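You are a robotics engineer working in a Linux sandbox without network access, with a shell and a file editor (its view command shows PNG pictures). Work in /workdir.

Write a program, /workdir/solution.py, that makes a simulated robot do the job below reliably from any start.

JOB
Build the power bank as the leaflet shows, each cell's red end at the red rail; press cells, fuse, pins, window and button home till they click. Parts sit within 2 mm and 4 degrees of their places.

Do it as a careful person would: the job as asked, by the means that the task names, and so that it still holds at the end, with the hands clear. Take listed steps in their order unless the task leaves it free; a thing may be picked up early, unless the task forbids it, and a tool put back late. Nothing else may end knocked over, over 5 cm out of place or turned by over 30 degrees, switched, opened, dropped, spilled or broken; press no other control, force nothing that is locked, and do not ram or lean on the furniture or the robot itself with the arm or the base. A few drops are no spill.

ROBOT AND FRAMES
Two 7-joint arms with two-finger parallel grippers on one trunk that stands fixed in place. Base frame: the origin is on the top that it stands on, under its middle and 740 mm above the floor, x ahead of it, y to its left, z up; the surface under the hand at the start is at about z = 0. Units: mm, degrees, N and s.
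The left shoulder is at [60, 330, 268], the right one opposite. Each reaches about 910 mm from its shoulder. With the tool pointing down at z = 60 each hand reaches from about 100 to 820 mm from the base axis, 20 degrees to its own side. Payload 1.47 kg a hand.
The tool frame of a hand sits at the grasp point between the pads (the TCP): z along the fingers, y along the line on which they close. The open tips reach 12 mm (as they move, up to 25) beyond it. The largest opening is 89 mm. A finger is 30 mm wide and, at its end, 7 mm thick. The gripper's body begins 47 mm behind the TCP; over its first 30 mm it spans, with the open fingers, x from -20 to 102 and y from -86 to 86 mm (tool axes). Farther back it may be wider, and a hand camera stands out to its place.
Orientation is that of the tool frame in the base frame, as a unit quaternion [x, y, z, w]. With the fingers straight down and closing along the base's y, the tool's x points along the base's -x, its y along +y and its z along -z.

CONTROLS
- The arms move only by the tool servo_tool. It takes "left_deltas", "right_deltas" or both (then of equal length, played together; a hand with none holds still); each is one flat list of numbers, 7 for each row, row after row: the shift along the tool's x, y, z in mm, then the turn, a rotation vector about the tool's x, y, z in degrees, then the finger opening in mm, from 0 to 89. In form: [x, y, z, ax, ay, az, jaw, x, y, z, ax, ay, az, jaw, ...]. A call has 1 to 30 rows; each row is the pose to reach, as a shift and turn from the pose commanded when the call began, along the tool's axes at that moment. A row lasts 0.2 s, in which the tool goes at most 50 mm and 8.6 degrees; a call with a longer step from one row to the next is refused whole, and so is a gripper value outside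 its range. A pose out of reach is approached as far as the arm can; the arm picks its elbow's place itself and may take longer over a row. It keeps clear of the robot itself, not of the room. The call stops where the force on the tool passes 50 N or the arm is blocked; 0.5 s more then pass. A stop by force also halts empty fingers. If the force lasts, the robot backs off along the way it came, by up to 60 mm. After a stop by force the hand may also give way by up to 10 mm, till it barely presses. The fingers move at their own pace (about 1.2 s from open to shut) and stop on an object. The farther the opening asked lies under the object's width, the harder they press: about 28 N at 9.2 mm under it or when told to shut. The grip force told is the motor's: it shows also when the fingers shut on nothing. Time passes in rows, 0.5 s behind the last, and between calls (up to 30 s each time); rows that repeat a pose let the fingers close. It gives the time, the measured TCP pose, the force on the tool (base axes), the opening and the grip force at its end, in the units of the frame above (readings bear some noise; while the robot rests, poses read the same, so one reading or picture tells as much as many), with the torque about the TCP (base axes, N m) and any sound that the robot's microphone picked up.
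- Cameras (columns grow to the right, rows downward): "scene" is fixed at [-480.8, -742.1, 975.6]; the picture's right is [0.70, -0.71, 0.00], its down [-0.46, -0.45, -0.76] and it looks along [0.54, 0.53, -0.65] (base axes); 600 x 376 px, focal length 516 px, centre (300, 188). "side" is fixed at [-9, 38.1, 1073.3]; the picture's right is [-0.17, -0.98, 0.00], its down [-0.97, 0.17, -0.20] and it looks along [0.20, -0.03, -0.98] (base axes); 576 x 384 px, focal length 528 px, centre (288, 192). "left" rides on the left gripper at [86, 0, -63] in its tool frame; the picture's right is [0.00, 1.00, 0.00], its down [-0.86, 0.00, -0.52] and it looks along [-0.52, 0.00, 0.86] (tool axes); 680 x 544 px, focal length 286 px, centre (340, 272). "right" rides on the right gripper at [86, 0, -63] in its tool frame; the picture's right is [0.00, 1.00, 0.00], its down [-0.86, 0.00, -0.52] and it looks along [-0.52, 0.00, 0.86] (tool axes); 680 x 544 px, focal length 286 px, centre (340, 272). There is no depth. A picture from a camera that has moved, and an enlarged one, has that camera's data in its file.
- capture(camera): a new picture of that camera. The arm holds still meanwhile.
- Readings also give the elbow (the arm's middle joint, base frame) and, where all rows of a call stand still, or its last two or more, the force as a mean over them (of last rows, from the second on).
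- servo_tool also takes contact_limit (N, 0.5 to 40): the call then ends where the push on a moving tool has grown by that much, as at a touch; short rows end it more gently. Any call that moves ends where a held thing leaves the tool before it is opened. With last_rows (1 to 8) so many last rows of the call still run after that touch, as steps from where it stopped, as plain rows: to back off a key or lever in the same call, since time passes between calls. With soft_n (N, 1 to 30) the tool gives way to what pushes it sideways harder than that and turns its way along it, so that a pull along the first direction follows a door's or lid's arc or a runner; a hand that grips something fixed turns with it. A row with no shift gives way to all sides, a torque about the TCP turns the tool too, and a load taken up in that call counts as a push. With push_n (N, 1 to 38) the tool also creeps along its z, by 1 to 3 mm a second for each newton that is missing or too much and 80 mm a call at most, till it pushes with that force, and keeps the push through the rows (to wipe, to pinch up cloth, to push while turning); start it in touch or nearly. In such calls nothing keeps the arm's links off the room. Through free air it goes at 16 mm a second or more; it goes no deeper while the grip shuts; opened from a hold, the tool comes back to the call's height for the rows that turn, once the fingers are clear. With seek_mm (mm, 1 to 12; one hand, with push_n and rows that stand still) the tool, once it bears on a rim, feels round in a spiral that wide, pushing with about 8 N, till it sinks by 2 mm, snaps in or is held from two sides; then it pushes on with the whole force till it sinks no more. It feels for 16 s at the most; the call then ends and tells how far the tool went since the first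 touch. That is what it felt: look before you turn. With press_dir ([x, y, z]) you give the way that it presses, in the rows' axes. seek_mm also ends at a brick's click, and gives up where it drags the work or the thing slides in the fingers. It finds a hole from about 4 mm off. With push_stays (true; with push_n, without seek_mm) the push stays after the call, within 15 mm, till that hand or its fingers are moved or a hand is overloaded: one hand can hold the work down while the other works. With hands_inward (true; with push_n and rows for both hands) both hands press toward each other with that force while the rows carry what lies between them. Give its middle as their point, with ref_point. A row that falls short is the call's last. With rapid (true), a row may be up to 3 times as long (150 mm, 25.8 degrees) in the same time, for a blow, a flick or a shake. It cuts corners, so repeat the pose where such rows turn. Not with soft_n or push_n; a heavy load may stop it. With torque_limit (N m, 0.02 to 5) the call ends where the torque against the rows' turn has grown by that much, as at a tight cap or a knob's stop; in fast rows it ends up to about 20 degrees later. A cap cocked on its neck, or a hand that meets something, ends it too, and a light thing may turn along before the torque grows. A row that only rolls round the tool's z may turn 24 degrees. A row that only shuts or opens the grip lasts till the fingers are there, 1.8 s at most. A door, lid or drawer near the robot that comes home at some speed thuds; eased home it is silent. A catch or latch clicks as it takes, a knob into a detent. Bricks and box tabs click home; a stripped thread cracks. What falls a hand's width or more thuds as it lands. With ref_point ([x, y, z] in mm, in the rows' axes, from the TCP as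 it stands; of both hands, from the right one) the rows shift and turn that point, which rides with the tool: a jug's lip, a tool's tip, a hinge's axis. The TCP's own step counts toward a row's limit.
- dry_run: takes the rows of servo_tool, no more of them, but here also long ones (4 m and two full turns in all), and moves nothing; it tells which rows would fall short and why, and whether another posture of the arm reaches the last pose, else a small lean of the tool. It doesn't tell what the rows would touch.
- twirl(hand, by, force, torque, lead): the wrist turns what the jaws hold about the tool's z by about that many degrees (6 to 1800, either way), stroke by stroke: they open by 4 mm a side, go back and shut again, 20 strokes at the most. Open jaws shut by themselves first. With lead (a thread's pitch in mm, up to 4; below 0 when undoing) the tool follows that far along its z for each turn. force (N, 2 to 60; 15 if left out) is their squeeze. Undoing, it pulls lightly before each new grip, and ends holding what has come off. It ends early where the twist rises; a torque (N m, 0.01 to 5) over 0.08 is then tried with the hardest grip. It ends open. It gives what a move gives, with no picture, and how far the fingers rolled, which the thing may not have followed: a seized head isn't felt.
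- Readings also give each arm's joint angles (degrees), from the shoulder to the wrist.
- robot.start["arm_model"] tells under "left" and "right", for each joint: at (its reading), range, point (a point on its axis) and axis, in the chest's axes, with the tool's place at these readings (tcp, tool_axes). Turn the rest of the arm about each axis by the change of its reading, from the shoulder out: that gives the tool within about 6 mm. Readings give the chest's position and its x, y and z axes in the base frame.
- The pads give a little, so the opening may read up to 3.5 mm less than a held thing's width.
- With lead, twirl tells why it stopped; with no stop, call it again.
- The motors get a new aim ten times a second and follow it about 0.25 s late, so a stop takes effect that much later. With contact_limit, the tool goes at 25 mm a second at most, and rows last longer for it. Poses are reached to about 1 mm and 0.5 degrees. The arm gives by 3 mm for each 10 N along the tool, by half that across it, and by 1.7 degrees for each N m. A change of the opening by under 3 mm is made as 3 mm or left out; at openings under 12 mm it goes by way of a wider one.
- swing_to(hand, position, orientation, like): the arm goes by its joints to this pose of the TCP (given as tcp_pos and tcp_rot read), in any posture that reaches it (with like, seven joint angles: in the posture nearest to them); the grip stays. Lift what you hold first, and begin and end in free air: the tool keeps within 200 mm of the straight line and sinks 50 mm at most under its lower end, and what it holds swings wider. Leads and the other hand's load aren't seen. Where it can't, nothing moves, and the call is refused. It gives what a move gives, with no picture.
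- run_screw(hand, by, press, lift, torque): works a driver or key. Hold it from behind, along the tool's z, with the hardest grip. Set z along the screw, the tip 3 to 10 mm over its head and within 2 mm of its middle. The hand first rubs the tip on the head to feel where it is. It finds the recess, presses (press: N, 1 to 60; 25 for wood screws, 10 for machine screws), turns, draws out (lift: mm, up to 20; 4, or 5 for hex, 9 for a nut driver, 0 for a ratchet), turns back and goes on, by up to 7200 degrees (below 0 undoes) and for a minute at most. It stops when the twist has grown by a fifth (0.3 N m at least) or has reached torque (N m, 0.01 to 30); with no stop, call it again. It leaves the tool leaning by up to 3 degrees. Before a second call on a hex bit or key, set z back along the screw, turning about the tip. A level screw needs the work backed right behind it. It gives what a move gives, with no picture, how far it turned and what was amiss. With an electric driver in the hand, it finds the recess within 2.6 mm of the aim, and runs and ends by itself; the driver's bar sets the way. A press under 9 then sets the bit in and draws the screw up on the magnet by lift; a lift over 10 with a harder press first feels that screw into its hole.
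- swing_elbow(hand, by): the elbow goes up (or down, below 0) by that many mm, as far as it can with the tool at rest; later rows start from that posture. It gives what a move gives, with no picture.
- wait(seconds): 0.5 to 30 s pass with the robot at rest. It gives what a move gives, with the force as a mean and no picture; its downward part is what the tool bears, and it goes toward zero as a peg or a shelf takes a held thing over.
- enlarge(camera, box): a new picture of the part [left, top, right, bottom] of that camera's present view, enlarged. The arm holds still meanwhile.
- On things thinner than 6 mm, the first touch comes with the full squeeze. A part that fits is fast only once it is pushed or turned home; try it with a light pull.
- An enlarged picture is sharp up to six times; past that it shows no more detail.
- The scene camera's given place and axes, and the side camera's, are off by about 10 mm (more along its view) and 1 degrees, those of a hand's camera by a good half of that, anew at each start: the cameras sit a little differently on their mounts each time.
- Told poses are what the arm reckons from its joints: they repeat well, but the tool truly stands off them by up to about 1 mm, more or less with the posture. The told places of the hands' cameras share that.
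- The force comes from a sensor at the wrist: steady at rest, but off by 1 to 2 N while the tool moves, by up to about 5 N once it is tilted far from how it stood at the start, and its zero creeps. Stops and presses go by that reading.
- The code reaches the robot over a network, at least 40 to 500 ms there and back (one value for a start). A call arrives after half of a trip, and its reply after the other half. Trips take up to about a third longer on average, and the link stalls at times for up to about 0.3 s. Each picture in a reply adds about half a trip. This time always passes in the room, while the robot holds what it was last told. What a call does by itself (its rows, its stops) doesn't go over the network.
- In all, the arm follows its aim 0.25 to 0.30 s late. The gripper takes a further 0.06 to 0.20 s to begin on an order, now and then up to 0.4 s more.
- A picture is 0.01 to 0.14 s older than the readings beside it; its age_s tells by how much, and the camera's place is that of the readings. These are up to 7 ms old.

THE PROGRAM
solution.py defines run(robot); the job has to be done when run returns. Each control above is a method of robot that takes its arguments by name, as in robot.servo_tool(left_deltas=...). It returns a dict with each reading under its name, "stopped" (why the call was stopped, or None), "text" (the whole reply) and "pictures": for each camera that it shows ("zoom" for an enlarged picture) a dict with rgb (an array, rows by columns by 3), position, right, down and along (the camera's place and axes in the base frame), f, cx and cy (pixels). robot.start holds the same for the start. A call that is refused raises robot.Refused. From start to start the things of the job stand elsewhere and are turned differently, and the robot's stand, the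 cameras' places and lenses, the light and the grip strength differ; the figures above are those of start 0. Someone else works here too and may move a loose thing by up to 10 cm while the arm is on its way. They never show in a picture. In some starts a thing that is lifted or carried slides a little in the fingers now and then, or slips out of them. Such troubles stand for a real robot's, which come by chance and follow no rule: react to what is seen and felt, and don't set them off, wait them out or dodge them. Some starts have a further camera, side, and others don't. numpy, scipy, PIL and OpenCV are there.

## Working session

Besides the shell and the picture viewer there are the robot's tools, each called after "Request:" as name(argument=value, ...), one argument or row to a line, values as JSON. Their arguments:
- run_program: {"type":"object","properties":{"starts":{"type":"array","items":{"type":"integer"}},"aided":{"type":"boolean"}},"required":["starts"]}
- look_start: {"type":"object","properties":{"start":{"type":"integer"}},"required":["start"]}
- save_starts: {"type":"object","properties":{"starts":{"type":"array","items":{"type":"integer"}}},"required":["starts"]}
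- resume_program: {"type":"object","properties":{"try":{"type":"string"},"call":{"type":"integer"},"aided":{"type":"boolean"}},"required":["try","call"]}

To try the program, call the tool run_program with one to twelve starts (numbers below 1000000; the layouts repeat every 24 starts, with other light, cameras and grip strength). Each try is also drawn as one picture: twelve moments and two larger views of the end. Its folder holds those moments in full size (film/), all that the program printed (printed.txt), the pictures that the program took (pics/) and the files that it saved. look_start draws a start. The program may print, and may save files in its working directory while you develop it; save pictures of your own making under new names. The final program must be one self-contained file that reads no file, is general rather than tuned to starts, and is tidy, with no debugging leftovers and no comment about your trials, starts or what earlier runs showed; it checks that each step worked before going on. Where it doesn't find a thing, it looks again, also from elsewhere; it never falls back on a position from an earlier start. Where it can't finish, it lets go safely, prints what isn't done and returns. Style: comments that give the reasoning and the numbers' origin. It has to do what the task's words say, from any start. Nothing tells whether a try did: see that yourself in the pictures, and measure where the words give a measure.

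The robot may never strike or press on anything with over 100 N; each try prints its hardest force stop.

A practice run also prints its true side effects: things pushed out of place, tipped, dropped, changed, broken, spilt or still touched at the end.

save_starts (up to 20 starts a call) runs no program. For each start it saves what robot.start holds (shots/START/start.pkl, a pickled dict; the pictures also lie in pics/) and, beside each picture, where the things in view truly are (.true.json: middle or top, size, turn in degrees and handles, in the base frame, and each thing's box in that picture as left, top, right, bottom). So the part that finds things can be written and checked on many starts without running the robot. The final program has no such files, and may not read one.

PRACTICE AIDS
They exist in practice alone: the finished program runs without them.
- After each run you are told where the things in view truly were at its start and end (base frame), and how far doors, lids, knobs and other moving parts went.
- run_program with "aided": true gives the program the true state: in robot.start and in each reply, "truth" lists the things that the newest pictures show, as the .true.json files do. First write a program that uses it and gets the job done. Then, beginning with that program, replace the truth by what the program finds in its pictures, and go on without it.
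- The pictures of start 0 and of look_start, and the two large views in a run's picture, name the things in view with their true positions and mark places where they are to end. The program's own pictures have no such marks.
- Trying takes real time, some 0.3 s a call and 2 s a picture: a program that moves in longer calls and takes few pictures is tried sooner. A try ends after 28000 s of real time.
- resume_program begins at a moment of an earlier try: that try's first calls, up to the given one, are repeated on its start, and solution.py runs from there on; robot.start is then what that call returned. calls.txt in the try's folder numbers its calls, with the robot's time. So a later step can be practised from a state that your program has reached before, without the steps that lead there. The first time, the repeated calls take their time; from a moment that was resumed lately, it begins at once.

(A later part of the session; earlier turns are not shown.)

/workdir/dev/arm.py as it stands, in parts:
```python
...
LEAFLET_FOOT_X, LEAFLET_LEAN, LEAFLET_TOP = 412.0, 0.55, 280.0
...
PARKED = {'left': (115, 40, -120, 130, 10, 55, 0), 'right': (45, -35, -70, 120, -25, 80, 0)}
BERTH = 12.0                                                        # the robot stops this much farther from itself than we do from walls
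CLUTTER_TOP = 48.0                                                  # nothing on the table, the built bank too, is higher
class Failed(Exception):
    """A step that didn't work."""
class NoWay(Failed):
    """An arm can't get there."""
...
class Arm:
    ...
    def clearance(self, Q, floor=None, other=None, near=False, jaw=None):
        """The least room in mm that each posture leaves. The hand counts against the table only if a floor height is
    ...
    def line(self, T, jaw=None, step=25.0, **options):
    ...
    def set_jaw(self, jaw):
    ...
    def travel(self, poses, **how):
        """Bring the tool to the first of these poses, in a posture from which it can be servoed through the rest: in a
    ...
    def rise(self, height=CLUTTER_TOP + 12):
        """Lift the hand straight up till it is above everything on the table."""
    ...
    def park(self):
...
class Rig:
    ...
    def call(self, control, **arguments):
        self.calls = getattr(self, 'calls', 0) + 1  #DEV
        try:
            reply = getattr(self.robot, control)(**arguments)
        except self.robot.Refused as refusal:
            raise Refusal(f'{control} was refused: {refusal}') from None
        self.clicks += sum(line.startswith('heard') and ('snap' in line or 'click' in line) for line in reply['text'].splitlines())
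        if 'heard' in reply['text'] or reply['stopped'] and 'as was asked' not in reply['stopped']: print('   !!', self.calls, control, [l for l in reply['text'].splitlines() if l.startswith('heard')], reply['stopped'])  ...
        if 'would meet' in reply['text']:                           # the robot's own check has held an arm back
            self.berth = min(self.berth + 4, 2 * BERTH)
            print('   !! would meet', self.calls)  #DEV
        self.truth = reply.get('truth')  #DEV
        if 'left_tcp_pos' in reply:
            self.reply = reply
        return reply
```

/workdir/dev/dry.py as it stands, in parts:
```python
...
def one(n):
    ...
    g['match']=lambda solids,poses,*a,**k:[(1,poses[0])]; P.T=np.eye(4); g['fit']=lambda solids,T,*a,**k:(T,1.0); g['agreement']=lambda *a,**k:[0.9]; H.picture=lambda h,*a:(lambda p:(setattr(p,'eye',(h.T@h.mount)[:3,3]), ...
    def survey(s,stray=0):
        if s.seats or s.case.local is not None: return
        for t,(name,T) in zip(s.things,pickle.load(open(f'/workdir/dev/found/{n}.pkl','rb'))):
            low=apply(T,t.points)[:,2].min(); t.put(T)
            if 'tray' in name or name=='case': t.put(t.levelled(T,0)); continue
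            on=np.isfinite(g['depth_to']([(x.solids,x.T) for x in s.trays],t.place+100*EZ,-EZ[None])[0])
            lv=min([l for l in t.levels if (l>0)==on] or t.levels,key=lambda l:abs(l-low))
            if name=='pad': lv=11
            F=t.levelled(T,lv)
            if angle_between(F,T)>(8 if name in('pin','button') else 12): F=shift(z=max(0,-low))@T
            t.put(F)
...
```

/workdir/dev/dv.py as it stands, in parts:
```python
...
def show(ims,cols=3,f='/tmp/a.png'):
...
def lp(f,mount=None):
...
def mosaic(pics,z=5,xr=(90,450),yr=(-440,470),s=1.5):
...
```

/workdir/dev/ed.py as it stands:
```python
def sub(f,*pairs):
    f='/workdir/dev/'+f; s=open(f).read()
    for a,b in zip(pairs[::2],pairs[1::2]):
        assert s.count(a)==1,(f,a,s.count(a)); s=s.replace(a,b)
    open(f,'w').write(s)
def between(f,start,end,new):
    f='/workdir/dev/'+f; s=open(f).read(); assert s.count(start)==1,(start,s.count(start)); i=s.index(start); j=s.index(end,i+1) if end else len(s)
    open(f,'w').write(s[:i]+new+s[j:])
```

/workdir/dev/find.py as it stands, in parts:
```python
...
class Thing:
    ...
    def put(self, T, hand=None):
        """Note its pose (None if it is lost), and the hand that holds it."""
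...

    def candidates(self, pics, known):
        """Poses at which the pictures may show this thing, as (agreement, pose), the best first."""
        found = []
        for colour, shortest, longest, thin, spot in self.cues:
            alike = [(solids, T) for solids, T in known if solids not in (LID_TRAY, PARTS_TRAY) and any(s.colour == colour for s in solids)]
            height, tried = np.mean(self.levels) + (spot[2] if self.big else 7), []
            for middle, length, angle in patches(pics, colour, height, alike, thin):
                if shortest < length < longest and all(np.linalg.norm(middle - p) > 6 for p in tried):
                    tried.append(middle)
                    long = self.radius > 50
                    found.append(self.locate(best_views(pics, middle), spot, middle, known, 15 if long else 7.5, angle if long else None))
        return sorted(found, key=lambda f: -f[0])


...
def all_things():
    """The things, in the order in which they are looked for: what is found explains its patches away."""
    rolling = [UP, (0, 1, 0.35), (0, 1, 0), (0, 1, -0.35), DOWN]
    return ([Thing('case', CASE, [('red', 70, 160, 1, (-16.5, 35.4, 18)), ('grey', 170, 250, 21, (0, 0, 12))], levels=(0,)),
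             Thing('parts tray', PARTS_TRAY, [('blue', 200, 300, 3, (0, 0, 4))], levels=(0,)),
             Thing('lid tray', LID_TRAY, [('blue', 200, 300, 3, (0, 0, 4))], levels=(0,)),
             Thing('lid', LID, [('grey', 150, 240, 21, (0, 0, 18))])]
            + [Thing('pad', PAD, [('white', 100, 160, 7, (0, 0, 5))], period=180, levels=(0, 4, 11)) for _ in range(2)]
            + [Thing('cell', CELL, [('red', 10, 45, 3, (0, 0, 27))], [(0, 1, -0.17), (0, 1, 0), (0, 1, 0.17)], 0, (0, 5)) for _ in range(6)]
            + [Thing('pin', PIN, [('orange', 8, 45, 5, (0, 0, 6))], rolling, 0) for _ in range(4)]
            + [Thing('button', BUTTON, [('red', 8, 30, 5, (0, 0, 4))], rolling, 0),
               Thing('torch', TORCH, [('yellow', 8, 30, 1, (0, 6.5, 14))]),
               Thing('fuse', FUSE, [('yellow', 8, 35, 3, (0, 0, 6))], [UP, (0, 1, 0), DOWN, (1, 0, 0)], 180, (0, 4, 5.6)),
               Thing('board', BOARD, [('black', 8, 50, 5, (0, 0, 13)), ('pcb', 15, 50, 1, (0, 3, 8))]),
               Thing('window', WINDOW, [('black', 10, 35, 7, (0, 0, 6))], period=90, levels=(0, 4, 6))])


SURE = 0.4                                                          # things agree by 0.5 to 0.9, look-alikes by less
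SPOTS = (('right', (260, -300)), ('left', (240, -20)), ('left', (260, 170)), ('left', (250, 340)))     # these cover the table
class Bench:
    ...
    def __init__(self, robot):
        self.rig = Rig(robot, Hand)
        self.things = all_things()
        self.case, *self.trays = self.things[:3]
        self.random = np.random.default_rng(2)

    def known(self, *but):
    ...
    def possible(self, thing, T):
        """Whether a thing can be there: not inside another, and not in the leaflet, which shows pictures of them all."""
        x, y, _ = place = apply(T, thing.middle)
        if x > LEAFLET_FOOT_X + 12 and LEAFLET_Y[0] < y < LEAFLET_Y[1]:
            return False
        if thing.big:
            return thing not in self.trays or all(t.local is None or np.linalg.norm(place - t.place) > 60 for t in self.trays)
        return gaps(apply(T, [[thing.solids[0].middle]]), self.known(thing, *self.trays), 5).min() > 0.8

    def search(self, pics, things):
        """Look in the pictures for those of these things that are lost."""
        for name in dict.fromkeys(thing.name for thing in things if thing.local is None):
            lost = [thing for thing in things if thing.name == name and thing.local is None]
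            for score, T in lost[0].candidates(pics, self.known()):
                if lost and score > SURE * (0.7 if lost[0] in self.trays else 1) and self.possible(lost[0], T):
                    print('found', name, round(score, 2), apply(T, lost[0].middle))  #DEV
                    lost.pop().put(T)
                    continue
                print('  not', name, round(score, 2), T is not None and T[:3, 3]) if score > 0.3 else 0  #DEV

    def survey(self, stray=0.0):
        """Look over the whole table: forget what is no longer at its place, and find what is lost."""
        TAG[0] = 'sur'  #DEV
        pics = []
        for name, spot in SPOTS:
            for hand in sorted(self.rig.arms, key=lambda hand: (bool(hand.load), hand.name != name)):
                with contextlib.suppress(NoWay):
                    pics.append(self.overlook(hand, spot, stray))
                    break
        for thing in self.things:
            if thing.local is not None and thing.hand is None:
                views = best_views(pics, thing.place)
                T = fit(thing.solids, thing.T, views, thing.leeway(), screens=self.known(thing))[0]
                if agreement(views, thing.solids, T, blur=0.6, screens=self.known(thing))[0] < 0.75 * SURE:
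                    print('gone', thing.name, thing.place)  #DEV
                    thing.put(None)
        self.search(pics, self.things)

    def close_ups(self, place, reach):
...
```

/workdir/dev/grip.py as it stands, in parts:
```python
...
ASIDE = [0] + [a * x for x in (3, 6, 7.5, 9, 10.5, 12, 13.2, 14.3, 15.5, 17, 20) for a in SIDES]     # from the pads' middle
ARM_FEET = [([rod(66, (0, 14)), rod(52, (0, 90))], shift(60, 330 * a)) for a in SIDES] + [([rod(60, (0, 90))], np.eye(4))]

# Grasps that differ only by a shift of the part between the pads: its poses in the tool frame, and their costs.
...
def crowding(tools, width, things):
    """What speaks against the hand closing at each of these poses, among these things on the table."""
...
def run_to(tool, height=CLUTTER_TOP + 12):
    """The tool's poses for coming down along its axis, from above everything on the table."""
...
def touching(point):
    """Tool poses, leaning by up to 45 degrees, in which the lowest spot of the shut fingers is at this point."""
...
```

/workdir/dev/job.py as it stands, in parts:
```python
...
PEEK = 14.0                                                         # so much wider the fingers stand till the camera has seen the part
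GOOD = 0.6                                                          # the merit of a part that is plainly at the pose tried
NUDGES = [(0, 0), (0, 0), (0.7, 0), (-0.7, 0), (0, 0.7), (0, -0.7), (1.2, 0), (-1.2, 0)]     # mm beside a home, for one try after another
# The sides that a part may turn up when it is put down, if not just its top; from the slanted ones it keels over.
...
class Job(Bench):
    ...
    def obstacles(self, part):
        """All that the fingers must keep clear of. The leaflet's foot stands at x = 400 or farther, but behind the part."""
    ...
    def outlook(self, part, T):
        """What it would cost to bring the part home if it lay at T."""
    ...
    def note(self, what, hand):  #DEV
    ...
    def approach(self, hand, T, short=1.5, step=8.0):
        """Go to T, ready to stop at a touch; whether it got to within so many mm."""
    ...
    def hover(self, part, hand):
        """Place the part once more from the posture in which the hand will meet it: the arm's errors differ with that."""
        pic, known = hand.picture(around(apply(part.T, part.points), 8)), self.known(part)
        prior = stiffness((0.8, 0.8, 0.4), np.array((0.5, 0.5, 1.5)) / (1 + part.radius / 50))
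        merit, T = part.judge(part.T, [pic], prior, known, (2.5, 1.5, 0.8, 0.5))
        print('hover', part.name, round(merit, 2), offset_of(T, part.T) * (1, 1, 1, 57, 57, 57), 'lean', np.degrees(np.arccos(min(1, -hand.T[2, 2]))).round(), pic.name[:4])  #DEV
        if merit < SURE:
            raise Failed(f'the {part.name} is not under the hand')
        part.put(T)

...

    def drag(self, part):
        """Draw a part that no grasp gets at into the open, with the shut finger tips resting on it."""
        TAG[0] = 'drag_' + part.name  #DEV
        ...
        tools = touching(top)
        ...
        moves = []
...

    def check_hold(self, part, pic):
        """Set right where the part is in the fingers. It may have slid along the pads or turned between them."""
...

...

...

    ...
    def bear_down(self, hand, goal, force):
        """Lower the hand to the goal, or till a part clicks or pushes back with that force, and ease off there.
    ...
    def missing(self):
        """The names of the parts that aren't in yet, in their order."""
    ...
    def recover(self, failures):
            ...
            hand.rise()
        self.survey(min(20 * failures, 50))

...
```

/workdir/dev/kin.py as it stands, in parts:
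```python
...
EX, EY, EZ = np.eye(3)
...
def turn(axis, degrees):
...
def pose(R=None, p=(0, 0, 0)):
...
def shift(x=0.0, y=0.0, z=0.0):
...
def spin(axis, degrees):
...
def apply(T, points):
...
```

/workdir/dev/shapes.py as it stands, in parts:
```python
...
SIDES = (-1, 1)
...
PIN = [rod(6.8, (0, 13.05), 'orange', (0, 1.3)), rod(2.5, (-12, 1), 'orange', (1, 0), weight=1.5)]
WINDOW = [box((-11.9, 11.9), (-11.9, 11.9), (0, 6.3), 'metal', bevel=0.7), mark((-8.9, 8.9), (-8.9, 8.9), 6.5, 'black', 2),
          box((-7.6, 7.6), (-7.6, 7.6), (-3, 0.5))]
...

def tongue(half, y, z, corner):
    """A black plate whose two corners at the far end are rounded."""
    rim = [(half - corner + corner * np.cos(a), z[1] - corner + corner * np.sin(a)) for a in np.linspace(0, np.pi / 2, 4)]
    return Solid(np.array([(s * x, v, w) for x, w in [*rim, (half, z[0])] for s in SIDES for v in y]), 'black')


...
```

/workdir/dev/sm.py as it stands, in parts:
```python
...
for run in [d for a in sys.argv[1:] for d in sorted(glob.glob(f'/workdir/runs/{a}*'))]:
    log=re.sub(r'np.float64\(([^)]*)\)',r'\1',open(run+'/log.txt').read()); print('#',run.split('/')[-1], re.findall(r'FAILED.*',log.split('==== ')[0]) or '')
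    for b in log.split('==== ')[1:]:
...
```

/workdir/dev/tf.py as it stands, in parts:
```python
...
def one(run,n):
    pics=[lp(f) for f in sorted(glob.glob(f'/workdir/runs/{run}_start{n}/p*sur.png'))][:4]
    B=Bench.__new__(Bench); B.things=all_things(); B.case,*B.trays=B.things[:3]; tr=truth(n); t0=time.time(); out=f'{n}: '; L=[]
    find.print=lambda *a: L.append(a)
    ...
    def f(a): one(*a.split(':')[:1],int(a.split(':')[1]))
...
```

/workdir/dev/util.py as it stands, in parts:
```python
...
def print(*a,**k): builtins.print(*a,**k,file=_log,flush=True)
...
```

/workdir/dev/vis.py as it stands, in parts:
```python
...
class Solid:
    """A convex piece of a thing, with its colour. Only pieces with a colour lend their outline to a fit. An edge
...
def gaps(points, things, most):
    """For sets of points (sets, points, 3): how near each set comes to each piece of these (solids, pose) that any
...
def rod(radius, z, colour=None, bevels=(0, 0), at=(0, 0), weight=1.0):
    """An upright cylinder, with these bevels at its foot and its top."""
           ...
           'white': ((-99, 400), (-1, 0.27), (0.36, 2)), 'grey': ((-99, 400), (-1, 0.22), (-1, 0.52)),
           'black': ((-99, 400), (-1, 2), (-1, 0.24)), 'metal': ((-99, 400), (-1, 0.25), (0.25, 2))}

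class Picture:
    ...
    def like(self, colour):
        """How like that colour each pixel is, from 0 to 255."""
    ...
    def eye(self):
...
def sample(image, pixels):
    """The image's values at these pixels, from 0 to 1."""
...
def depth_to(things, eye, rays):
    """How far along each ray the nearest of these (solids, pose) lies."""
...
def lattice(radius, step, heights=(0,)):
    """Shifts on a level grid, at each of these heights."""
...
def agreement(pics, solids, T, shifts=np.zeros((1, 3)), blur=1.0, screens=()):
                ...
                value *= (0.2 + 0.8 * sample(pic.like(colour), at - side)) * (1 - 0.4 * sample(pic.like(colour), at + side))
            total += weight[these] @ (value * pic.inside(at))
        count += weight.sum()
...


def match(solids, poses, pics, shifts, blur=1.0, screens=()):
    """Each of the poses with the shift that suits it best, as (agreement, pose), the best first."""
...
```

View /tmp/a.png

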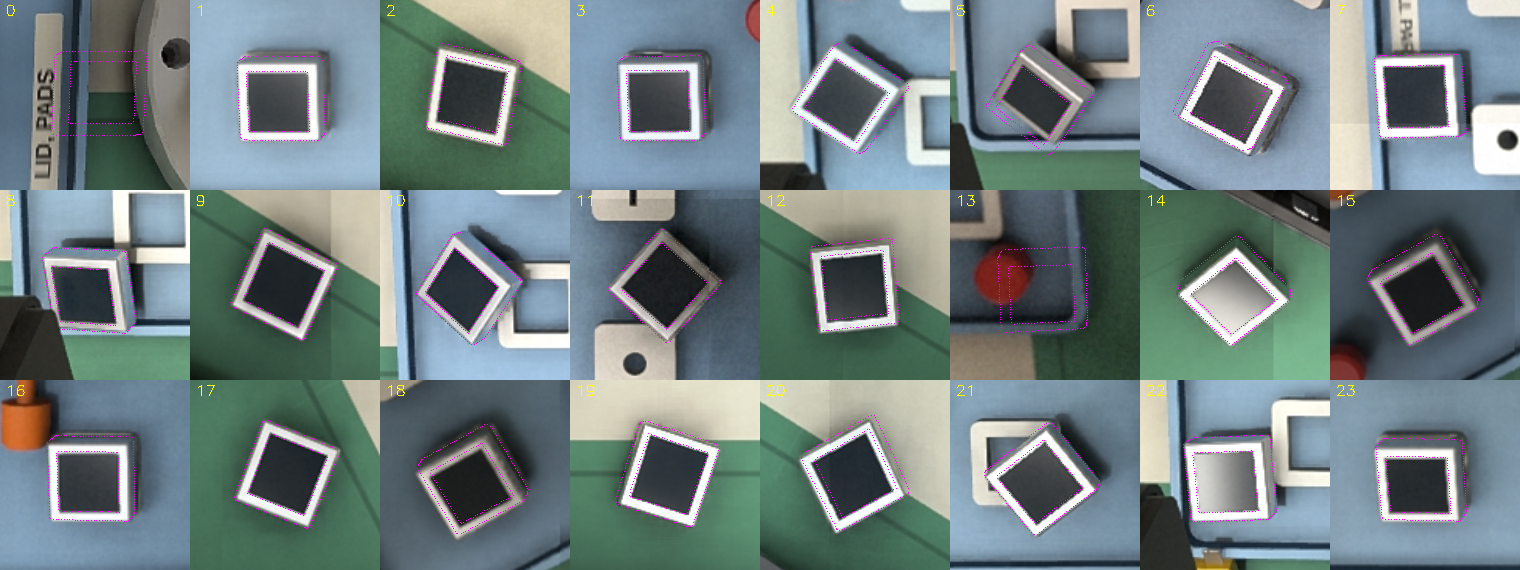

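```bash
cd /workdir/dev; python3 - <<'E'
from ed import *
sub('vis.py',"'black': ((-99, 400), (-1, 2), (-1, 0.24)), 'metal': ((-99, 400), (-1, 0.25), (0.25, 2))}","'black': ((-99, 400), (-1, 2), (-1, 0.24)), 'metal': ((-99, 400), (-1, 0.25), (0.25, 2)),\n           'glass': ((-99, 400), (-1, 2), (-1, 0.31))}",
"            total += weight[these] @ (value","            if colour == 'glass':                                   # any shadow is as dark, but has no bright frame\n                value *= 0.2 + 0.8 * sample(pic.like('metal'), at + side)\n            total += weight[these] @ (value")
sub('shapes.py',"6.5, 'black', 2)","6.5, 'glass', 2)")
sub('find.py',"[('black', 10, 35, 7, (0, 0, 6))]","[('black', 10, 35, 7, (0, 0, 6)), ('glass', 10, 35, 7, (0, 0, 6))]")
E
export OMP_NUM_THREADS=1 OPENBLAS_NUM_THREADS=1; timeout 500 python3 /tmp/w1.py | sort -n
```

```text
0 [(0.58, [170, 72, 10], 2), (0.4, [165, -42, 9], 6), (0.4, [194, -91, 10], 11)] 3
1 [(0.72, [187, 96, 8], 2), (0.36, [238, -111, 9], 1), (0.34, [128, -111, 11], 11)] 3
2 [(0.79, [293, 21, 2], 2), (0.4, [238, -146, 3], 6), (0.26, [237, -21, 6], 2)] 3
3 [(0.81, [186, 95, 7], 2), (0.41, [201, -144, 9], 14), (0.33, [416, -182, 7], 6)] 3
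4 [(0.61, [159, 103, 8], 1), (0.23, [210, -461, 3], 1), (0.21, [243, -257, 9], 5)] 2
5 [(0.55, [175, 76, 10], 16), (0.31, [195, 230, 2], 22), (0.3, [218, -143, 9], 9)] 3
6 [(0.54, [184, 95, 8], 0), (0.28, [204, 12, 6], 4), (0.24, [115, 325, 7], 12)] 4
7 [(0.81, [160, 152, 7], 1), (0.39, [202, -148, 9], 17), (0.31, [292, 302, 3], 30)] 3
8 [(0.83, [168, 76, 9], 14), (0.4, [152, -86, 6], 6), (0.39, [165, -129, 8], 18)] 4
9 [(0.86, [295, -5, 2], 0), (0.38, [238, -136, 5], 10), (0.35, [194, 223, 7], 8)] 3
10 [(0.87, [167, 102, 10], 16), (0.44, [190, -113, 10], 15), (0.43, [213, -113, 10], 15)] 3
11 [(0.86, [247, 119, 7], 8), (0.49, [238, -134, 2], 3), (0.36, [424, -282, 7], 16)] 4
12 [(0.77, [302, -20, 3], 0), (0.4, [219, -133, 3], 3), (0.32, [203, -44, 7], 6)] 3
13 [(0.5, [301, -12, 2], 2), (0.46, [156, 73, 4], 9), (0.34, [423, -203, 10], 17)] 5
14 [(0.65, [145, -62, 3], 1), (0.29, [117, 325, 7], 13), (0.28, [191, -143, 9], 1)] 3
15 [(0.8, [187, 95, 9], 3), (0.33, [116, 324, 6], 18), (0.24, [145, -3, 7], 11)] 4
16 [(0.8, [186, 95, 8], 2), (0.27, [113, 326, 3], 10), (0.24, [93, 373, 7], 12)] 3
17 [(0.9, [280, 12, 2], 1), (0.38, [422, -223, 9], 3), (0.32, [214, -113, 9], 8)] 4
18 [(0.66, [187, 94, 9], 3), (0.29, [115, 334, 3], 16), (0.28, [186, 233, 2], 14)] 3
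19 [(0.78, [298, -56, 3], 1), (0.58, [188, 97, 3], 10), (0.41, [190, -142, 8], 0)] 4
20 [(0.71, [304, 7, 3], 1), (0.44, [197, -92, 6], 8), (0.35, [196, -118, 3], 19)] 3
21 [(0.75, [196, 92, 10], 0), (0.44, [250, -142, 8], 8), (0.3, [249, -93, 7], 2)] 3
22 [(0.62, [161, 85, 7], 3), (0.38, [215, -73, 3], 7), (0.33, [177, -142, 6], 9)] 3
23 [(0.8, [187, 95, 8], 2), (0.4, [199, -117, 6], 1), (0.4, [416, -267, 9], 32)] 4
```

```bash
cd /workdir/dev; python3 - <<'E'
from ed import *
between('job.py',"    def drag(self, part):","    def check_hold(",'''    def draggings(self, part):
        """The ways to draw a part along with the shut finger tips resting on it, as (cost, hand, tool poses), best first."""
        things, walls, skin = self.obstacles(part), self.walls(part), apply(part.T, part.skin)
        middle = apply(part.T, part.solids[0].middle)
        spots = middle + lattice(6, 6, [50])
        spots[:, 2] -= [depth_to([(part.solids, part.T)], spot, -EZ[None])[0] for spot in spots]
        spots = sorted(spots[spots[:, 2] > spots[:, 2].max() - 1], key=lambda spot: np.linalg.norm(spot - middle))
        spots = spots[0], max(spots, key=lambda spot: gaps(spot[None, None], ARM_FEET, 60).min())
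        tools = np.vstack([touching(spot) for spot in np.unique(spots, axis=0)])
        tools = tools[np.isfinite(crowding(shift(z=-1) @ tools, 0, things))]
        efforts = np.array([self.efforts(hand, [run_to(tool) for tool in tools], jaw=PEEK) for hand in self.rig.arms])
        options = []
        for angle in range(0, 360, 30) if np.isfinite(efforts).any() else ():
            steps = np.arange(0, 57, 4)[:, None] * turn(EZ, angle)[:, 0]
            room = gaps(skin + steps[:, None] + 0.7 * EZ, walls, 40).min(axis=0)
            free = np.logical_and.accumulate(room > min(room[0], 0.5) - 0.5)
            k = max(np.nonzero(free)[0][3:], key=lambda k: room[k] - 0.1 * k, default=None)
            if k is None:
                continue
            costs = efforts + np.mean([crowding(shift(*step - EZ) @ tools, 0, things) for step in steps[:k + 1:2]], axis=0) + 10 * (1 + tools[:, 2, 2])
            if np.isfinite(costs).any():
                costs += self.outlook(part, shift(*steps[k]) @ part.T) - room[k] + self.random.uniform(0, 10 * part.tries)
                options += [(costs[h, i], self.rig.arms[h], [*run_to(tools[i]), shift(*steps[k]) @ tools[i]])
                            for h, i in zip(*np.unravel_index(np.argsort(costs, axis=None)[:3], costs.shape)) if np.isfinite(costs[h, i])]
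        return sorted(options, key=lambda option: option[0])

    def drag(self, part):
        """Draw a part that no grasp gets at into the open."""
        TAG[0] = 'drag_' + part.name  #DEV
        for _, hand, run in self.draggings(part)[:8]:
            with contextlib.suppress(NoWay):
                hand.other.park()
                hand.rise()
                hand.set_jaw(PEEK)
                hand.travel(run)
                break
        else:
            raise NoWay(f'no hand can get at the {part.name}')
        (_, tool, end), before = run, part.place
        print('drag', part.name, hand.name, round(_[0, 3]), (end - tool)[:3, 3], tool[:3, 2], tool[:3, 0])  #DEV
        self.hover(part, hand)
        tool, move = shift(*part.place - before) @ tool, (end - tool)[:3, 3]
        hand.line(shift(z=5) @ tool @ shift(z=-5), jaw=0)
        self.approach(hand, shift(z=4) @ tool)
        if self.bear_down(hand, shift(z=-3) @ tool, 0)[2, 3] > tool[2, 3] + 3:
            raise Failed(f'the fingers did not come to rest on the {part.name}')
        hand.line(shift(*move - 1.2 * EZ) @ hand.aim, step=4, contact_limit=12)            # 1.2 mm of give press with 4 N
        self.note('dragged', hand)  #DEV
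        part.put(shift(*(hand.T - tool)[:2, 3]) @ part.T)
        hand.line(shift(z=10) @ hand.aim, step=5)
        self.survey()

''')
sub('arm.py',"BERTH = 12.0 ","BERTH = 9.0  ","min(self.berth + 4, 2 * BERTH)","min(self.berth + 5, 3 * BERTH)",
"            print('   !! would meet', self.calls)  #DEV","            print('   !! would meet', self.calls, [(h.name, reply[h.name + '_joint angles'], h.clearance(np.array(reply[h.name + '_joint angles'])).round()) for h in self.arms], self.berth)  #DEV")
sub('find.py',
"        self.random = np.random.default_rng(2)\n","        self.doubts = []                                            # (name, place) where a closer look has not borne a find out\n        self.random = np.random.default_rng(2)\n",
'''        return gaps(apply(T, [[thing.solids[0].middle]]), self.known(thing, *self.trays), 5).min() > 0.8
''','''        return gaps(apply(T, [[thing.solids[0].middle]]), self.known(thing, *self.trays) + ARM_FEET, 5).min() > 0.8

    def doubted(self, thing, T):
        """How often a thing of this kind was sought in vain at that pose."""
        return sum(name == thing.name and np.linalg.norm(apply(T, thing.middle) - place) < 12 for name, place in self.doubts)
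''',
'''            for score, T in lost[0].candidates(pics, self.known()):
                if lost and score > SURE * (0.7 if lost[0] in self.trays else 1) and self.possible(lost[0], T):
''','''            found = [(score, T) for score, T in lost[0].candidates(pics, self.known(), name == wanted) if T is not None]
            for score, T in sorted(((score - 0.12 * self.doubted(lost[0], T), T) for score, T in found), key=lambda f: -f[0]):
                if lost and score > SURE * (0.7 if lost[0] in self.trays or name == wanted else 1) and self.possible(lost[0], T):
''',
'''    def search(self, pics, things):
        """Look in the pictures for those of these things that are lost."""''','''    def search(self, pics, things, wanted=None):
        """Look in the pictures for those of these things that are lost; harder for those of the wanted name."""''',
"    def survey(self, stray=0.0):","    def survey(self, stray=0.0, wanted=None):",
"        self.search(pics, self.things)\n","        self.search(pics, self.things, wanted)\n",
'''        if merit < SURE:
            part.put(None)
''','''        if merit < (SURE if self.doubted(part, part.T) else GOOD):
            self.doubts.append((part.name, place))
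            part.put(None)
''',
"SURE = 0.4  ","GOOD = 0.6                                                          # the merit of a part that is plainly at the pose tried\nSURE = 0.4  ",
"    def candidates(self, pics, known):\n","    def candidates(self, pics, known, tumbled=False):\n",
"known, 15 if long else 7.5, angle if long else None))\n        return sorted(found, key=lambda f: -f[0])","known, 15 if long else 7.5, angle if long else None))\n        return found",
'''as (agreement, pose), the best first."""
        found = []
        for colour''','''as (agreement, pose)."""
        found = []
        for colour''')
sub('job.py',"GOOD = 0.6                                                          # the merit of a part that is plainly at the pose tried\n","",
"        self.survey(min(20 * failures, 50))","        self.survey(min(20 * failures, 50), self.missing()[0])")
sub('grip.py',"ARM_FEET = [([rod(66, (0, 14)), rod(52, (0, 90))], shift(60, 330 * a)) for a in SIDES] + [([rod(60, (0, 90))], np.eye(4))]\n","")
sub('shapes.py',"\n\ndef tongue(","ARM_FEET = [([rod(66, (0, 14)), rod(52, (0, 90))], shift(60, 330 * a)) for a in SIDES] + [([rod(60, (0, 90))], np.eye(4))]    # and the mast's\n\n\ndef tongue(")
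E
sed -i 's/def survey(s,stray=0):/def survey(s,stray=0,wanted=None):/' dry.py
export OMP_NUM_THREADS=1 OPENBLAS_NUM_THREADS=1; timeout 300 python3 tf.py 017:0 017:13 ; python3 mk.py;  timeout 500 python3 dry.py 16 23 0 13
```

```text
16 boa:r29D tor:l74l17p fus:l98r49ph cel:r20 cel:l19 cel:l15 cel:l16 cel:l18 cel:r24 pad:l30 pad:l14 lid:r9 pin:r79r43ph pin:l52h pin:r69r36ph pin:l40h win:r43 but:l13 end:   swings 120 t 97 
23 boa:r21 tor:r23 fus:l76r44ph cel:r34 cel:l21 cel:l17 cel:l17 cel:l16 cel:l15 pad:l29 pad:l14 lid:l9N pin:r104l34ph pin:r39h pin:l56r36phDN pin:l65pDDDDDDDDDDDDDDDDDDDDDDDDDDDDD  ['Failed: no headway'] swings 114 t 167 
0 boa:l18l22C tor:r70l18p fus:l104l50ph cel:l20 cel:l18 cel:l17 cel:l17 cel:r25 cel:r19 pad:l47 pad:l14 lid:l9 pin:r13 pin:r49hD pin:l40h! pin:!  ['NoWay: no hand can get at the pin'] swings 104 t 103 {'no hand can get at the pin'}
13 boa:r20 tor:r66l20p fus:r60hDD cel:l24 cel:l16 cel:l19 cel:l17 cel:l18 cel:l18 pad:l27NN pad:l15 lid:r8 pin:r54h pin:l50h pin:r71r35phDN pin:r47h win:l42 but:r14 end:   swings 141 t 97 multiprocessing.pool.RemoteTraceback: 
"""
Traceback (most recent call last):
  File "/workdir/dev/tf.py", line 21, in f
    def f(a): one(*a.split(':')[:1],int(a.split(':')[1]))
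              ~~~^^^^^^^^^^^^^^^^^^^^^^^^^^^^^^^^^^^^^^^^
  File "/workdir/dev/tf.py", line 10, in one
    B.search(pics,B.things)
    ~~~~~~~~^^^^^^^^^^^^^^^
  File "/workdir/dev/find.py", line 177, in search
    for score, T in sorted(((score - 0.12 * self.doubted(lost[0], T), T) for score, T in found), key=lambda f: -f[0]):
                    ~~~~~~^^^^^^^^^^^^^^^^^^^^^^^^^^^^^^^^^^^^^^^^^^^^^^^^^^^^^^^^^^^^^^^^^^^^^^^^^^^^^^^^^^^^^^^^^^^
  File "/workdir/dev/find.py", line 177, in <genexpr>
    for score, T in sorted(((score - 0.12 * self.doubted(lost[0], T), T) for score, T in found), key=lambda f: -f[0]):
                                            ~~~~~~~~~~~~^^^^^^^^^^^^
  File "/workdir/dev/find.py", line 170, in doubted
    return sum(name == thing.name and np.linalg.norm(apply(T, thing.middle) - place) < 12 for name, place in self.doubts)
                                                                                                             ^^^^^^^^^^^
AttributeError: 'Bench' object has no attribute 'doubts'. Did you mean: 'doubted'?
"""

The above exception was the direct cause of the following exception:

Traceback (most recent call last):
  File "/workdir/dev/tf.py", line 23, in <module>
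    with Pool(2) as p: p.map(f,sys.argv[1:],1)
                       ~~~~~^^^^^^^^^^^^^^^^^^
AttributeError: 'Bench' object has no attribute 'doubts'
```

```bash
cd /workdir/dev; sed -i 's/B.things=all_things(); /B.things=all_things(); B.doubts=[]; /' tf.py; export OMP_NUM_THREADS=1 OPENBLAS_NUM_THREADS=1; timeout 300 python3 tf.py 017:0 017:13; sed -n '/==== 15/,$p' /tmp/dry/23/log.txt | grep "^plan\|^drag \|^put\|^proceed\|^grasp\|let go" | head -12 | cut -c1-200| sed 's/np.float64//g'; sed -n '/==== 14/,$p' /tmp/dry/0/log.txt | head -30 | cut -c1-200
```

```text
0: cas 64; par 56; lid 55/37; lid 46; pad 87; cel 57; pin 67/46 e3; but 86; tor 81/50; fus 91; boa 57; win 58/40;  28
13: cas 73; par 44; lid 62/42; lid 76; pad 89; cel 42 e5; pin 85/45; but 89/45; tor 82/36; fus 91; boa 67/34; win 50/46;  39
drag pin left 387 [ 0. 12.  0.] [ 0.  0. -1.] [-0.87  0.5   0.  ]
drag pin left 387 [ 0. 12.  0.] [ 0.  0. -1.] [-0.87  0.5   0.  ]
drag pin left 387 [ 0. 12.  0.] [ 0.  0. -1.] [-1.  0.  0.]
drag pin left 387 [ 0. 12.  0.] [ 0.  0. -1.] [-1.  0.  0.]
drag pin left 387 [  0. -12.   0.] [ 0.  0. -1.] [-1.  0.  0.]
drag pin left 387 [ 0. 12.  0.] [ 0.  0. -1.] [-1.  0.  0.]
drag pin left 387 [  0. -12.   0.] [ 0.  0. -1.] [-1.  0.  0.]
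drag pin left 387 [  0. -12.   0.] [ 0.  0. -1.] [-1.  0.  0.]
drag pin left 387 [  0. -12.   0.] [ 0.  0. -1.] [-1.  0.  0.]
drag pin left 386 [ 0. 12.  0.] [ 0.  0. -1.] [-0.87  0.5   0.  ]
drag pin left 386 [ 0. 12.  0.] [ 0.  0. -1.] [-1.  0.  0.]
drag pin left 386 [  0. -12.   0.] [ 0.  0. -1.] [-1.  0.  0.]
==== 14 pin call 463 clock 649 real 70 cpu 70 rss 114
FAILED no hand can get at the pin
plan [(40.3, 'left', 5.0, 2), (43.1, 'left', 13.6, 2), (63.3, 'left', 13.6, 2), (63.8, 'left', 25.1, 2), (66.5, 'left', 25.1, 2)] picks 28 {'left': 38, 'right': 34}
grasp left 5.0 [-18.95   0.    19.37] [-1. -0. -0.]
approach [-0.01  0.03 -0.03] #473 672.6 left [390.55 370.34  35.19] F [0.0, 0.0, 0.0] gap 12.5 0.1 ['']
approach [-0.02  0.06 -0.09] #474 673.4 left [390.53 370.3   25.05] F [0.0, 0.0, 0.0] gap 12.5 0.1 ['']
closed #475 673.6 left [390.53 370.3   25.05] F [0.0, 0.0, 0.0] gap 4.0 0.1 ['']
proceed hand_over 22.1
meet 1.0 [0. 0. 0. 0. 0. 0.]
meet 1.0 [0. 0. 0. 0. 0. 0.]
meet part 1.0 [0. 0. 0. 0. 0. 0.]
approach [ 0.05  0.01 -0.04] #484 683.6 right [334.24 -27.48 201.94] F [0.0, 0.0, 0.0] gap 19.6 0.0 ['']
closed #485 683.8 right [334.24 -27.48 201.94] F [0.0, 0.0, 0.0] gap 12.6 0.0 ['']
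given #487 684.6 right [334.24 -27.48 201.94] F [0.0, 0.0, 0.0] gap 12.6 0.0 ['']
proceed install 2.3
approach [-0.08  0.17 -0.01] #493 698.4 right [281.43  -1.65  61.77] F [0.0, 0.0, 0.0] gap 12.6 0.0 ['']
approach [-0.07  0.13 -0.01] #495 700.0 right [281.41  -1.61  42.77] F [0.0, 0.0, 0.0] gap 12.6 0.0 ['']
   push [ 0.07 -0.13  0.01] [0. 0. 0.]
set pin nudge (0, 0) drop 0.0 over [-0.07 -0.14 -0.99]
let go #496 700.2 right [281.41  -1.61  42.77] F [0.0, 0.0, 0.0] gap 19.6 0.0 ['']
   !! 499 servo_tool ['heard: snap'] None
   !! 500 servo_tool ['heard: snap'] None
   !! 501 servo_tool ['heard: snap'] None
   !! 502 servo_tool ['heard: snap'] None
approach [-0.01 -0.03 -0.01] #502 705.4 right [276.3   -8.44  50.29] F [0.0, 0.0, 0.0] gap 0.0 0.0 ['heard: snap']
   push [-0.01 -0.03  0.01] [0. 0. 0.]
   !! 503 servo_tool ['heard: snap'] None
   !! 504 servo_tool ['heard: snap'] None
==== 15 pin call 505 clock 706 real 80 cpu 80 rss 114
FAILED no hand can get at the pin
```

```bash
cd /workdir/dev; sed -n '/==== 15/,$p' /tmp/dry/23/log.txt | head -14 | cut -c1-200| sed 's/np.float64//g';  sed -n '/==== 14/,/==== 15/p' /tmp/dry/23/log.txt | grep -v "!!\|push\|meet\|appro"| head -20 | cut -c1-200| sed 's/np.float64//g'; python3 /tmp/v1.py 0:pin:0 0:pin:1 0:pin:2 0:pin:3 23:pin:0 23:pin:1 23:pin:2 23:pin:3
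```

```text
==== 15 pin call 523 clock 749 real 83 cpu 83 rss 113
drag pin left 387 [ 0. 12.  0.] [ 0.  0. -1.] [-0.87  0.5   0.  ]
   !! 531 servo_tool ['heard: snap'] None
   !! 532 servo_tool ['heard: snap'] None
approach [ 0.08  0.   -0.01] #532 770.4 left [387.19 171.2   41.81] F [0.0, 0.0, 0.0] gap 0.0 0.0 ['heard: snap']
   !! 533 servo_tool ['heard: snap'] None
approach [ 0.07  0.   -0.01] #533 771.0 left [387.19 171.19  34.81] F [0.0, 0.0, 0.0] gap 0.0 0.0 ['heard: snap']
   !! 534 servo_tool ['heard: snap'] None
dragged #534 771.8 left [387.18 183.19  33.62] F [0.0, 0.0, 0.0] gap 0.0 0.0 ['heard: snap']
   !! 535 servo_tool ['heard: snap'] None
   !! 536 servo_tool ['heard: snap'] None
drag pin left 387 [ 0. 12.  0.] [ 0.  0. -1.] [-0.87  0.5   0.  ]
   !! 542 servo_tool ['heard: snap'] None
   !! 543 servo_tool ['heard: snap'] None
==== 14 pin call 454 clock 658 real 66 cpu 66 rss 113
drag pin left 381 [28.  48.5  0. ] [ 0.01  0.48 -0.88] [-0.84  0.48  0.26]
dragged #463 676.4 left [409.18 283.56  36.72] F [0.0, 0.0, 0.0] gap 0.0 0.0 ['heard: snap']
plan [(56.2, 'left', 13.6, 2), (67.8, 'left', 25.1, 2), (69.0, 'left', 13.6, 2), (69.0, 'left', 13.6, 2), (69.2, 'left', 25.1, 2)] picks 18 {'left': 32, 'right': 28}
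NOWAY left 0 0 [409.48 267.86  93.  ] [409.48 267.86  26.54]
grasp left 25.05 [10.5  -0.53 20.65] [0. 1. 0.]
closed #476 688.6 left [418.56 275.96  28.33] F [0.0, 0.0, 0.0] gap 24.05 0.0 ['']
proceed put_down 50.0
put down pin 71 [(42, [310.0, -0.0, 28.0]), (42, [320.0, -130.0, 28.0]), (43, [320.0, -125.0, 30.0])]
let go #481 693.8 left [309.9   -0.31  27.8 ] F [0.0, 0.0, 0.0] gap 31.05 0.0 ['']
plan [(36.2, 'right', 5.0, 2), (39.5, 'right', 13.6, 2), (42.2, 'left', 5.0, 2), (45.6, 'left', 13.6, 2), (56.2, 'right', 5.0, 2)] picks 121 {'left': 30, 'right': 28}
grasp right 5.0 [-18.95   0.    18.37] [-1. -0. -0.]
closed #494 716.2 right [290.36  10.01  25.51] F [0.0, 0.0, 0.0] gap 4.0 0.1 ['']
proceed hand_over 20.5
closed #504 727.4 left [339.34  12.56 215.72] F [0.0, 0.0, 0.0] gap 12.6 0.0 ['']
given #506 728.2 left [339.34  12.56 215.72] F [0.0, 0.0, 0.0] gap 12.6 0.0 ['']
proceed install 3.0
set pin nudge (0, 0) drop 0.0 over [ 0.06  0.06 -1.01]
let go #514 743.4 left [ 112.43 -170.05   42.71] F [0.0, 0.0, 0.0] gap 19.6 0.0 ['']
==== 15 pin call 523 clock 749 real 83 cpu 83 rss 113
0:pin:0 [235.46  90.55  16.66] up [0.4  0.27 0.87] low 4.982998093630069
0:pin:1 [135.86 197.07   7.03] up [ 0.06  1.   -0.01] low 0.12053980439438128
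0:pin:2 [140.91 372.72   9.77] up [ 0.12  0.98 -0.14] low 1.4416187208666766
0:pin:3 [371.41 373.91   6.89] up [-0.1   0.99 -0.  ] low 0.05905050850750637
23:pin:0 [135.05 258.71   9.54] up [ 0.    0.96 -0.28] low -0.1586694954754737
23:pin:1 [285.78  33.57   6.62] up [-0.01  1.    0.01] low -0.21166348983674776
23:pin:2 [386.15 229.63   6.63] up [-0.03  1.   -0.01] low -0.3364491071410294
23:pin:3 [390.85 166.35   7.16] up [0.07 1.   0.  ] low 0.34229096348742516
```

View /tmp/a.png

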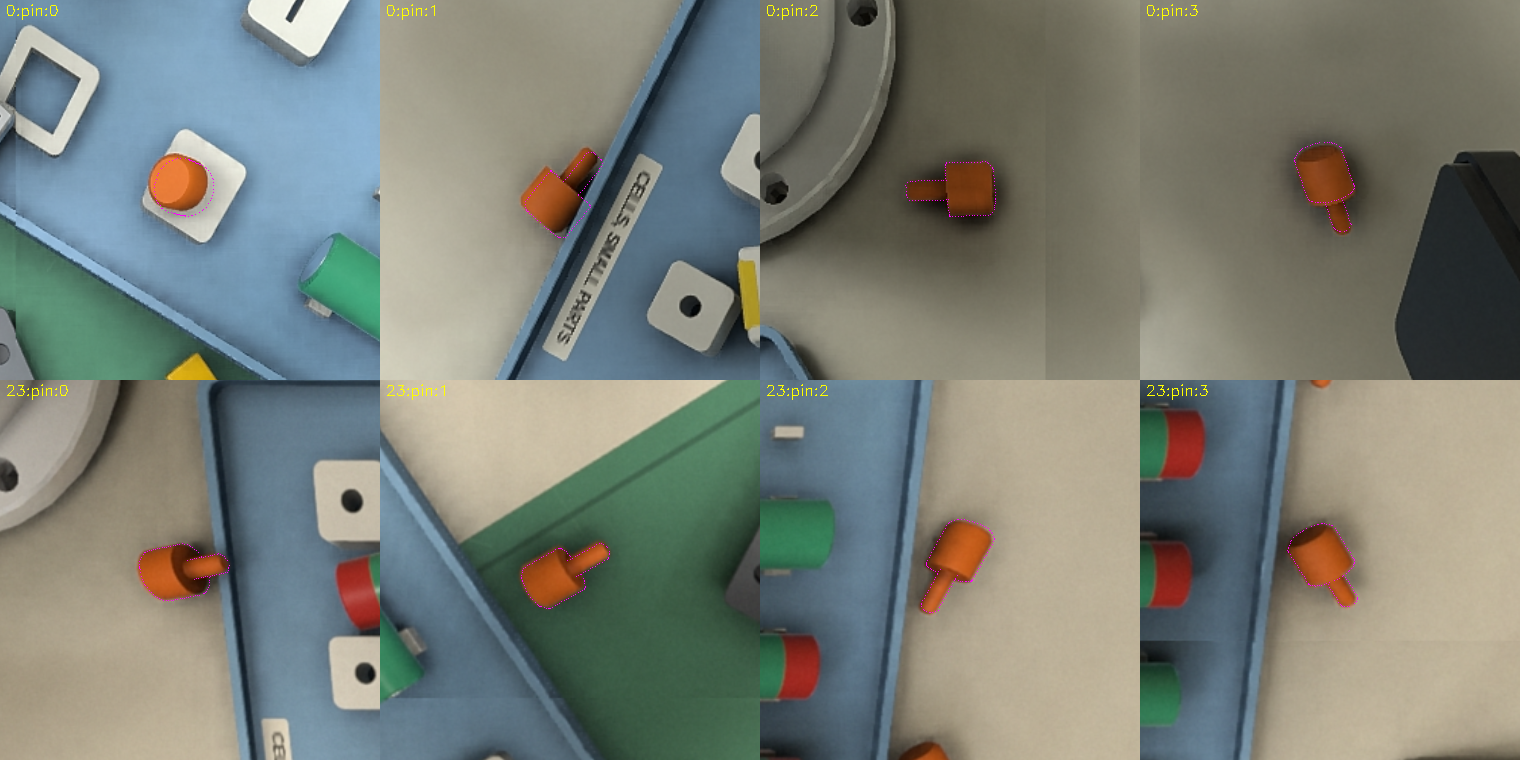

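```bash
cd /workdir/dev; cat > /tmp/w2.py <<'E'
import sys; sys.path.insert(0,'/workdir/dev')
from dv import *
RUN={2:'015',**{k:'016' for k in (1,3,4,5,6,7,8,9,10,11,12)},**{k:'017' for k in (0,13,14,15,16)},**{k:'019' for k in (17,18,19)},**{k:'027' for k in (20,21,22,23)}}
ims=[]
for n in (0,1,2,3,5,9,11,13,16,18,20,23):
    pics=[lp(f) for f in sorted(glob.glob(f'/workdir/runs/{RUN[n]}_start{n}/p*sur.png'))][:4]
    im=mosaic(pics,0,(350,490),(-440,400),1.0)
    im[90,::6]=(255,0,255); im[50,::6]=(255,0,255); cv2.putText(im,str(n),(5,15),0,.5,(255,255,0),1); ims.append(im)
show(ims,2)
E
export OMP_NUM_THREADS=1; python3 /tmp/w2.py
```

```text
(no output)
```

View /tmp/a.png

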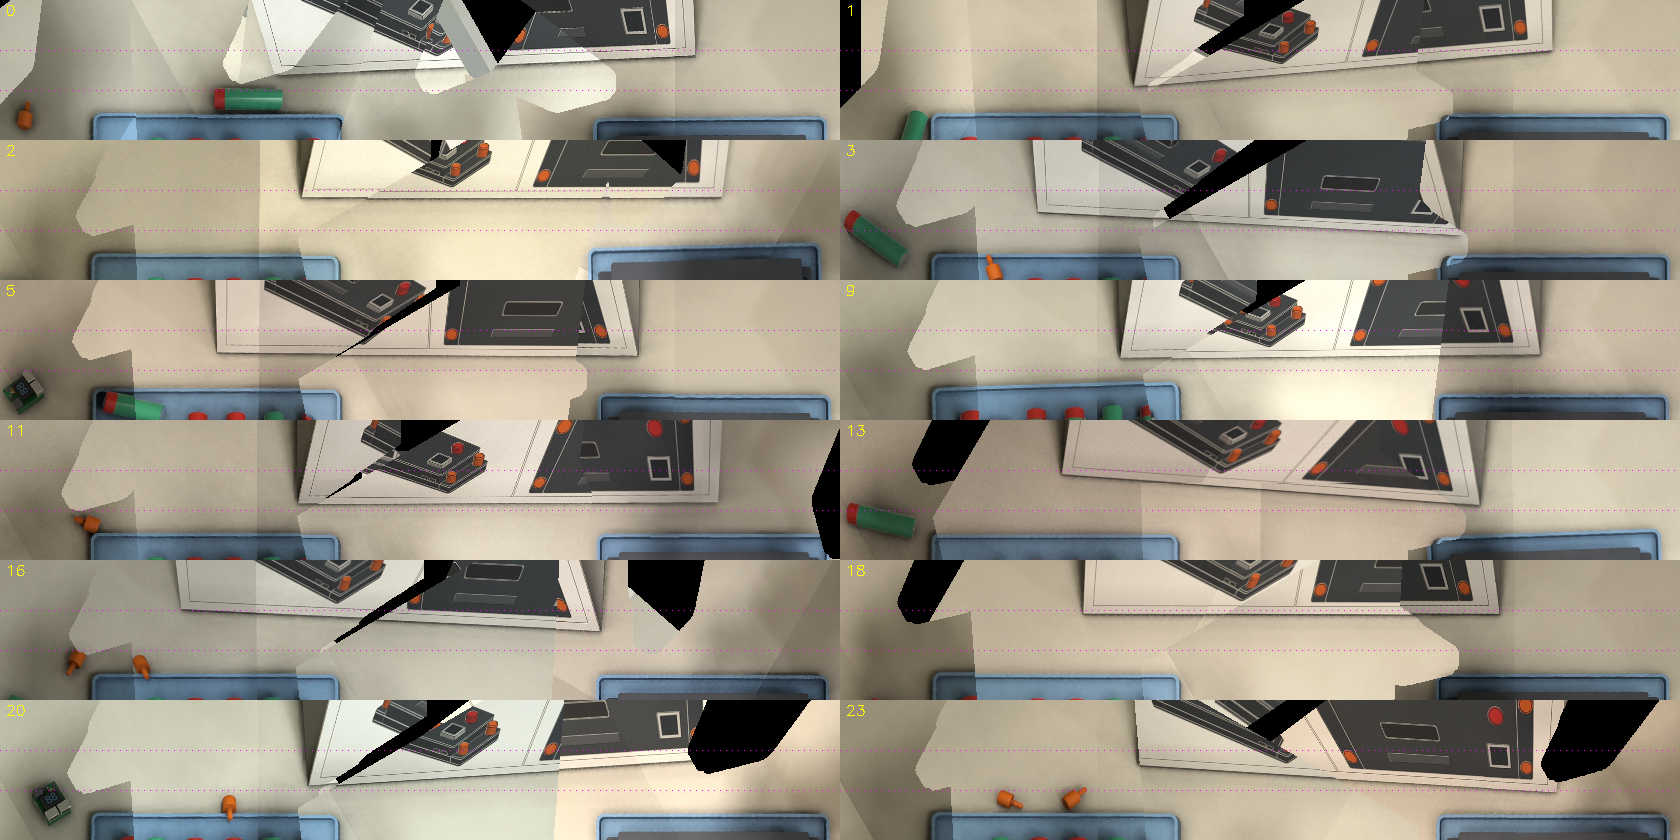

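```bash
cd /workdir/dev; cat > /tmp/w3.py <<'E'
import sys,time; sys.path.insert(0,'/workdir/dev')
from dv import *
RUN={2:'015',**{k:'016' for k in (1,3,4,5,6,7,8,9,10,11,12)},**{k:'017' for k in (0,13,14,15,16)},**{k:'019' for k in (17,18,19)},**{k:'027' for k in (20,21,22,23)}}
def slope(z,front,colour=None): return Solid([(front+LEAFLET_LEAN*h+d,y,h) for h in z for d in (0,1) for y in (-210,210)],colour)
LEAF=[slope((0,60),0,'white'),slope((50,90),-2)]
def one(n):
    pics=[lp(f) for f in sorted(glob.glob(f'/workdir/runs/{RUN[n]}_start{n}/p*sur.png'))][:4]; t0=time.time()
    poses = [shift(425, -55) @ spin(EZ, a) for a in np.arange(-6, 6.1, 0.5)]
    shifts = np.array([(x, y, 0) for x in np.arange(-24, 25, 1.5) for y in range(-75, 76, 3)])
    r=match(LEAF, poses, pics, shifts, 1.5); s,T=r[0]
    alt=[a for a,V in r if abs(V[0,3]-T[0,3])>4][:1]
    print(n,round(s,2),np.round(alt,2),T[:2,3],np.degrees(np.arctan2(T[1,0],T[0,0])).round(1),round(time.time()-t0),flush=True)
    im=mosaic(pics,0,(380,470),(-380,280),0.8)
    for y in np.arange(-210,211,7):
        p=apply(T,(0,y,0)); im[int(np.clip((470-p[0])*.8,0,70)),int((280-p[1])*.8)]=(255,0,255)
    cv2.putText(im,str(n),(5,15),0,.5,(255,255,0),1); pickle.dump(T,open(f'/workdir/dev/found/leaf{n}.pkl','wb')); return im
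from multiprocessing import Pool
cv2.setNumThreads(1)
with Pool(2) as p: show(p.map(one,range(24),1),3)
E
export OMP_NUM_THREADS=1 OPENBLAS_NUM_THREADS=1; timeout 500 python3 /tmp/w3.py | sort -n
```

```text
0 0.46 [0.37] [425. -85.] 2.5 1
1 0.52 [0.25] [ 422. -103.] 5.0 1
2 0.44 [0.33] [ 429.5 -109. ] 0.0 1
3 0.5 [0.26] [407.  -7.] -3.5 1
4 0.32 [0.23] [ 431. -118.] -2.0 1
5 0.54 [0.34] [416. -28.] -0.5 1
6 0.52 [0.3] [423.5 -34. ] 0.5 1
7 0.55 [0.48] [407. -46.] 0.0 1
8 0.62 [0.38] [416. -61.] -3.5 1
9 0.5 [0.3] [414.5 -91. ] 0.5 1
10 0.47 [0.32] [422. -19.] -1.0 1
11 0.41 [0.25] [ 404. -106.] 0.0 1
12 0.56 [0.35] [437. -67.] 1.5 1
13 0.58 [0.34] [420.5 -31. ] -4.0 1
14 0.47 [0.33] [429.5 -25. ] -1.5 1
15 0.49 [0.47] [414.5 -88. ] -0.5 1
16 0.57 [0.47] [431.   5.] -3.0 1
17 0.6 [0.39] [402.5 -49. ] 0.5 1
18 0.62 [0.42] [437. -52.] 0.0 1
19 0.53 [0.34] [425. -79.] -1.5 1
20 0.47 [0.25] [416. -82.] 4.0 1
21 0.54 [0.37] [425. -79.] 2.0 1
22 0.25 [0.21] [401. -61.] -1.5 1
23 0.46 [0.29] [ 411.5 -109. ] -4.0 1
```

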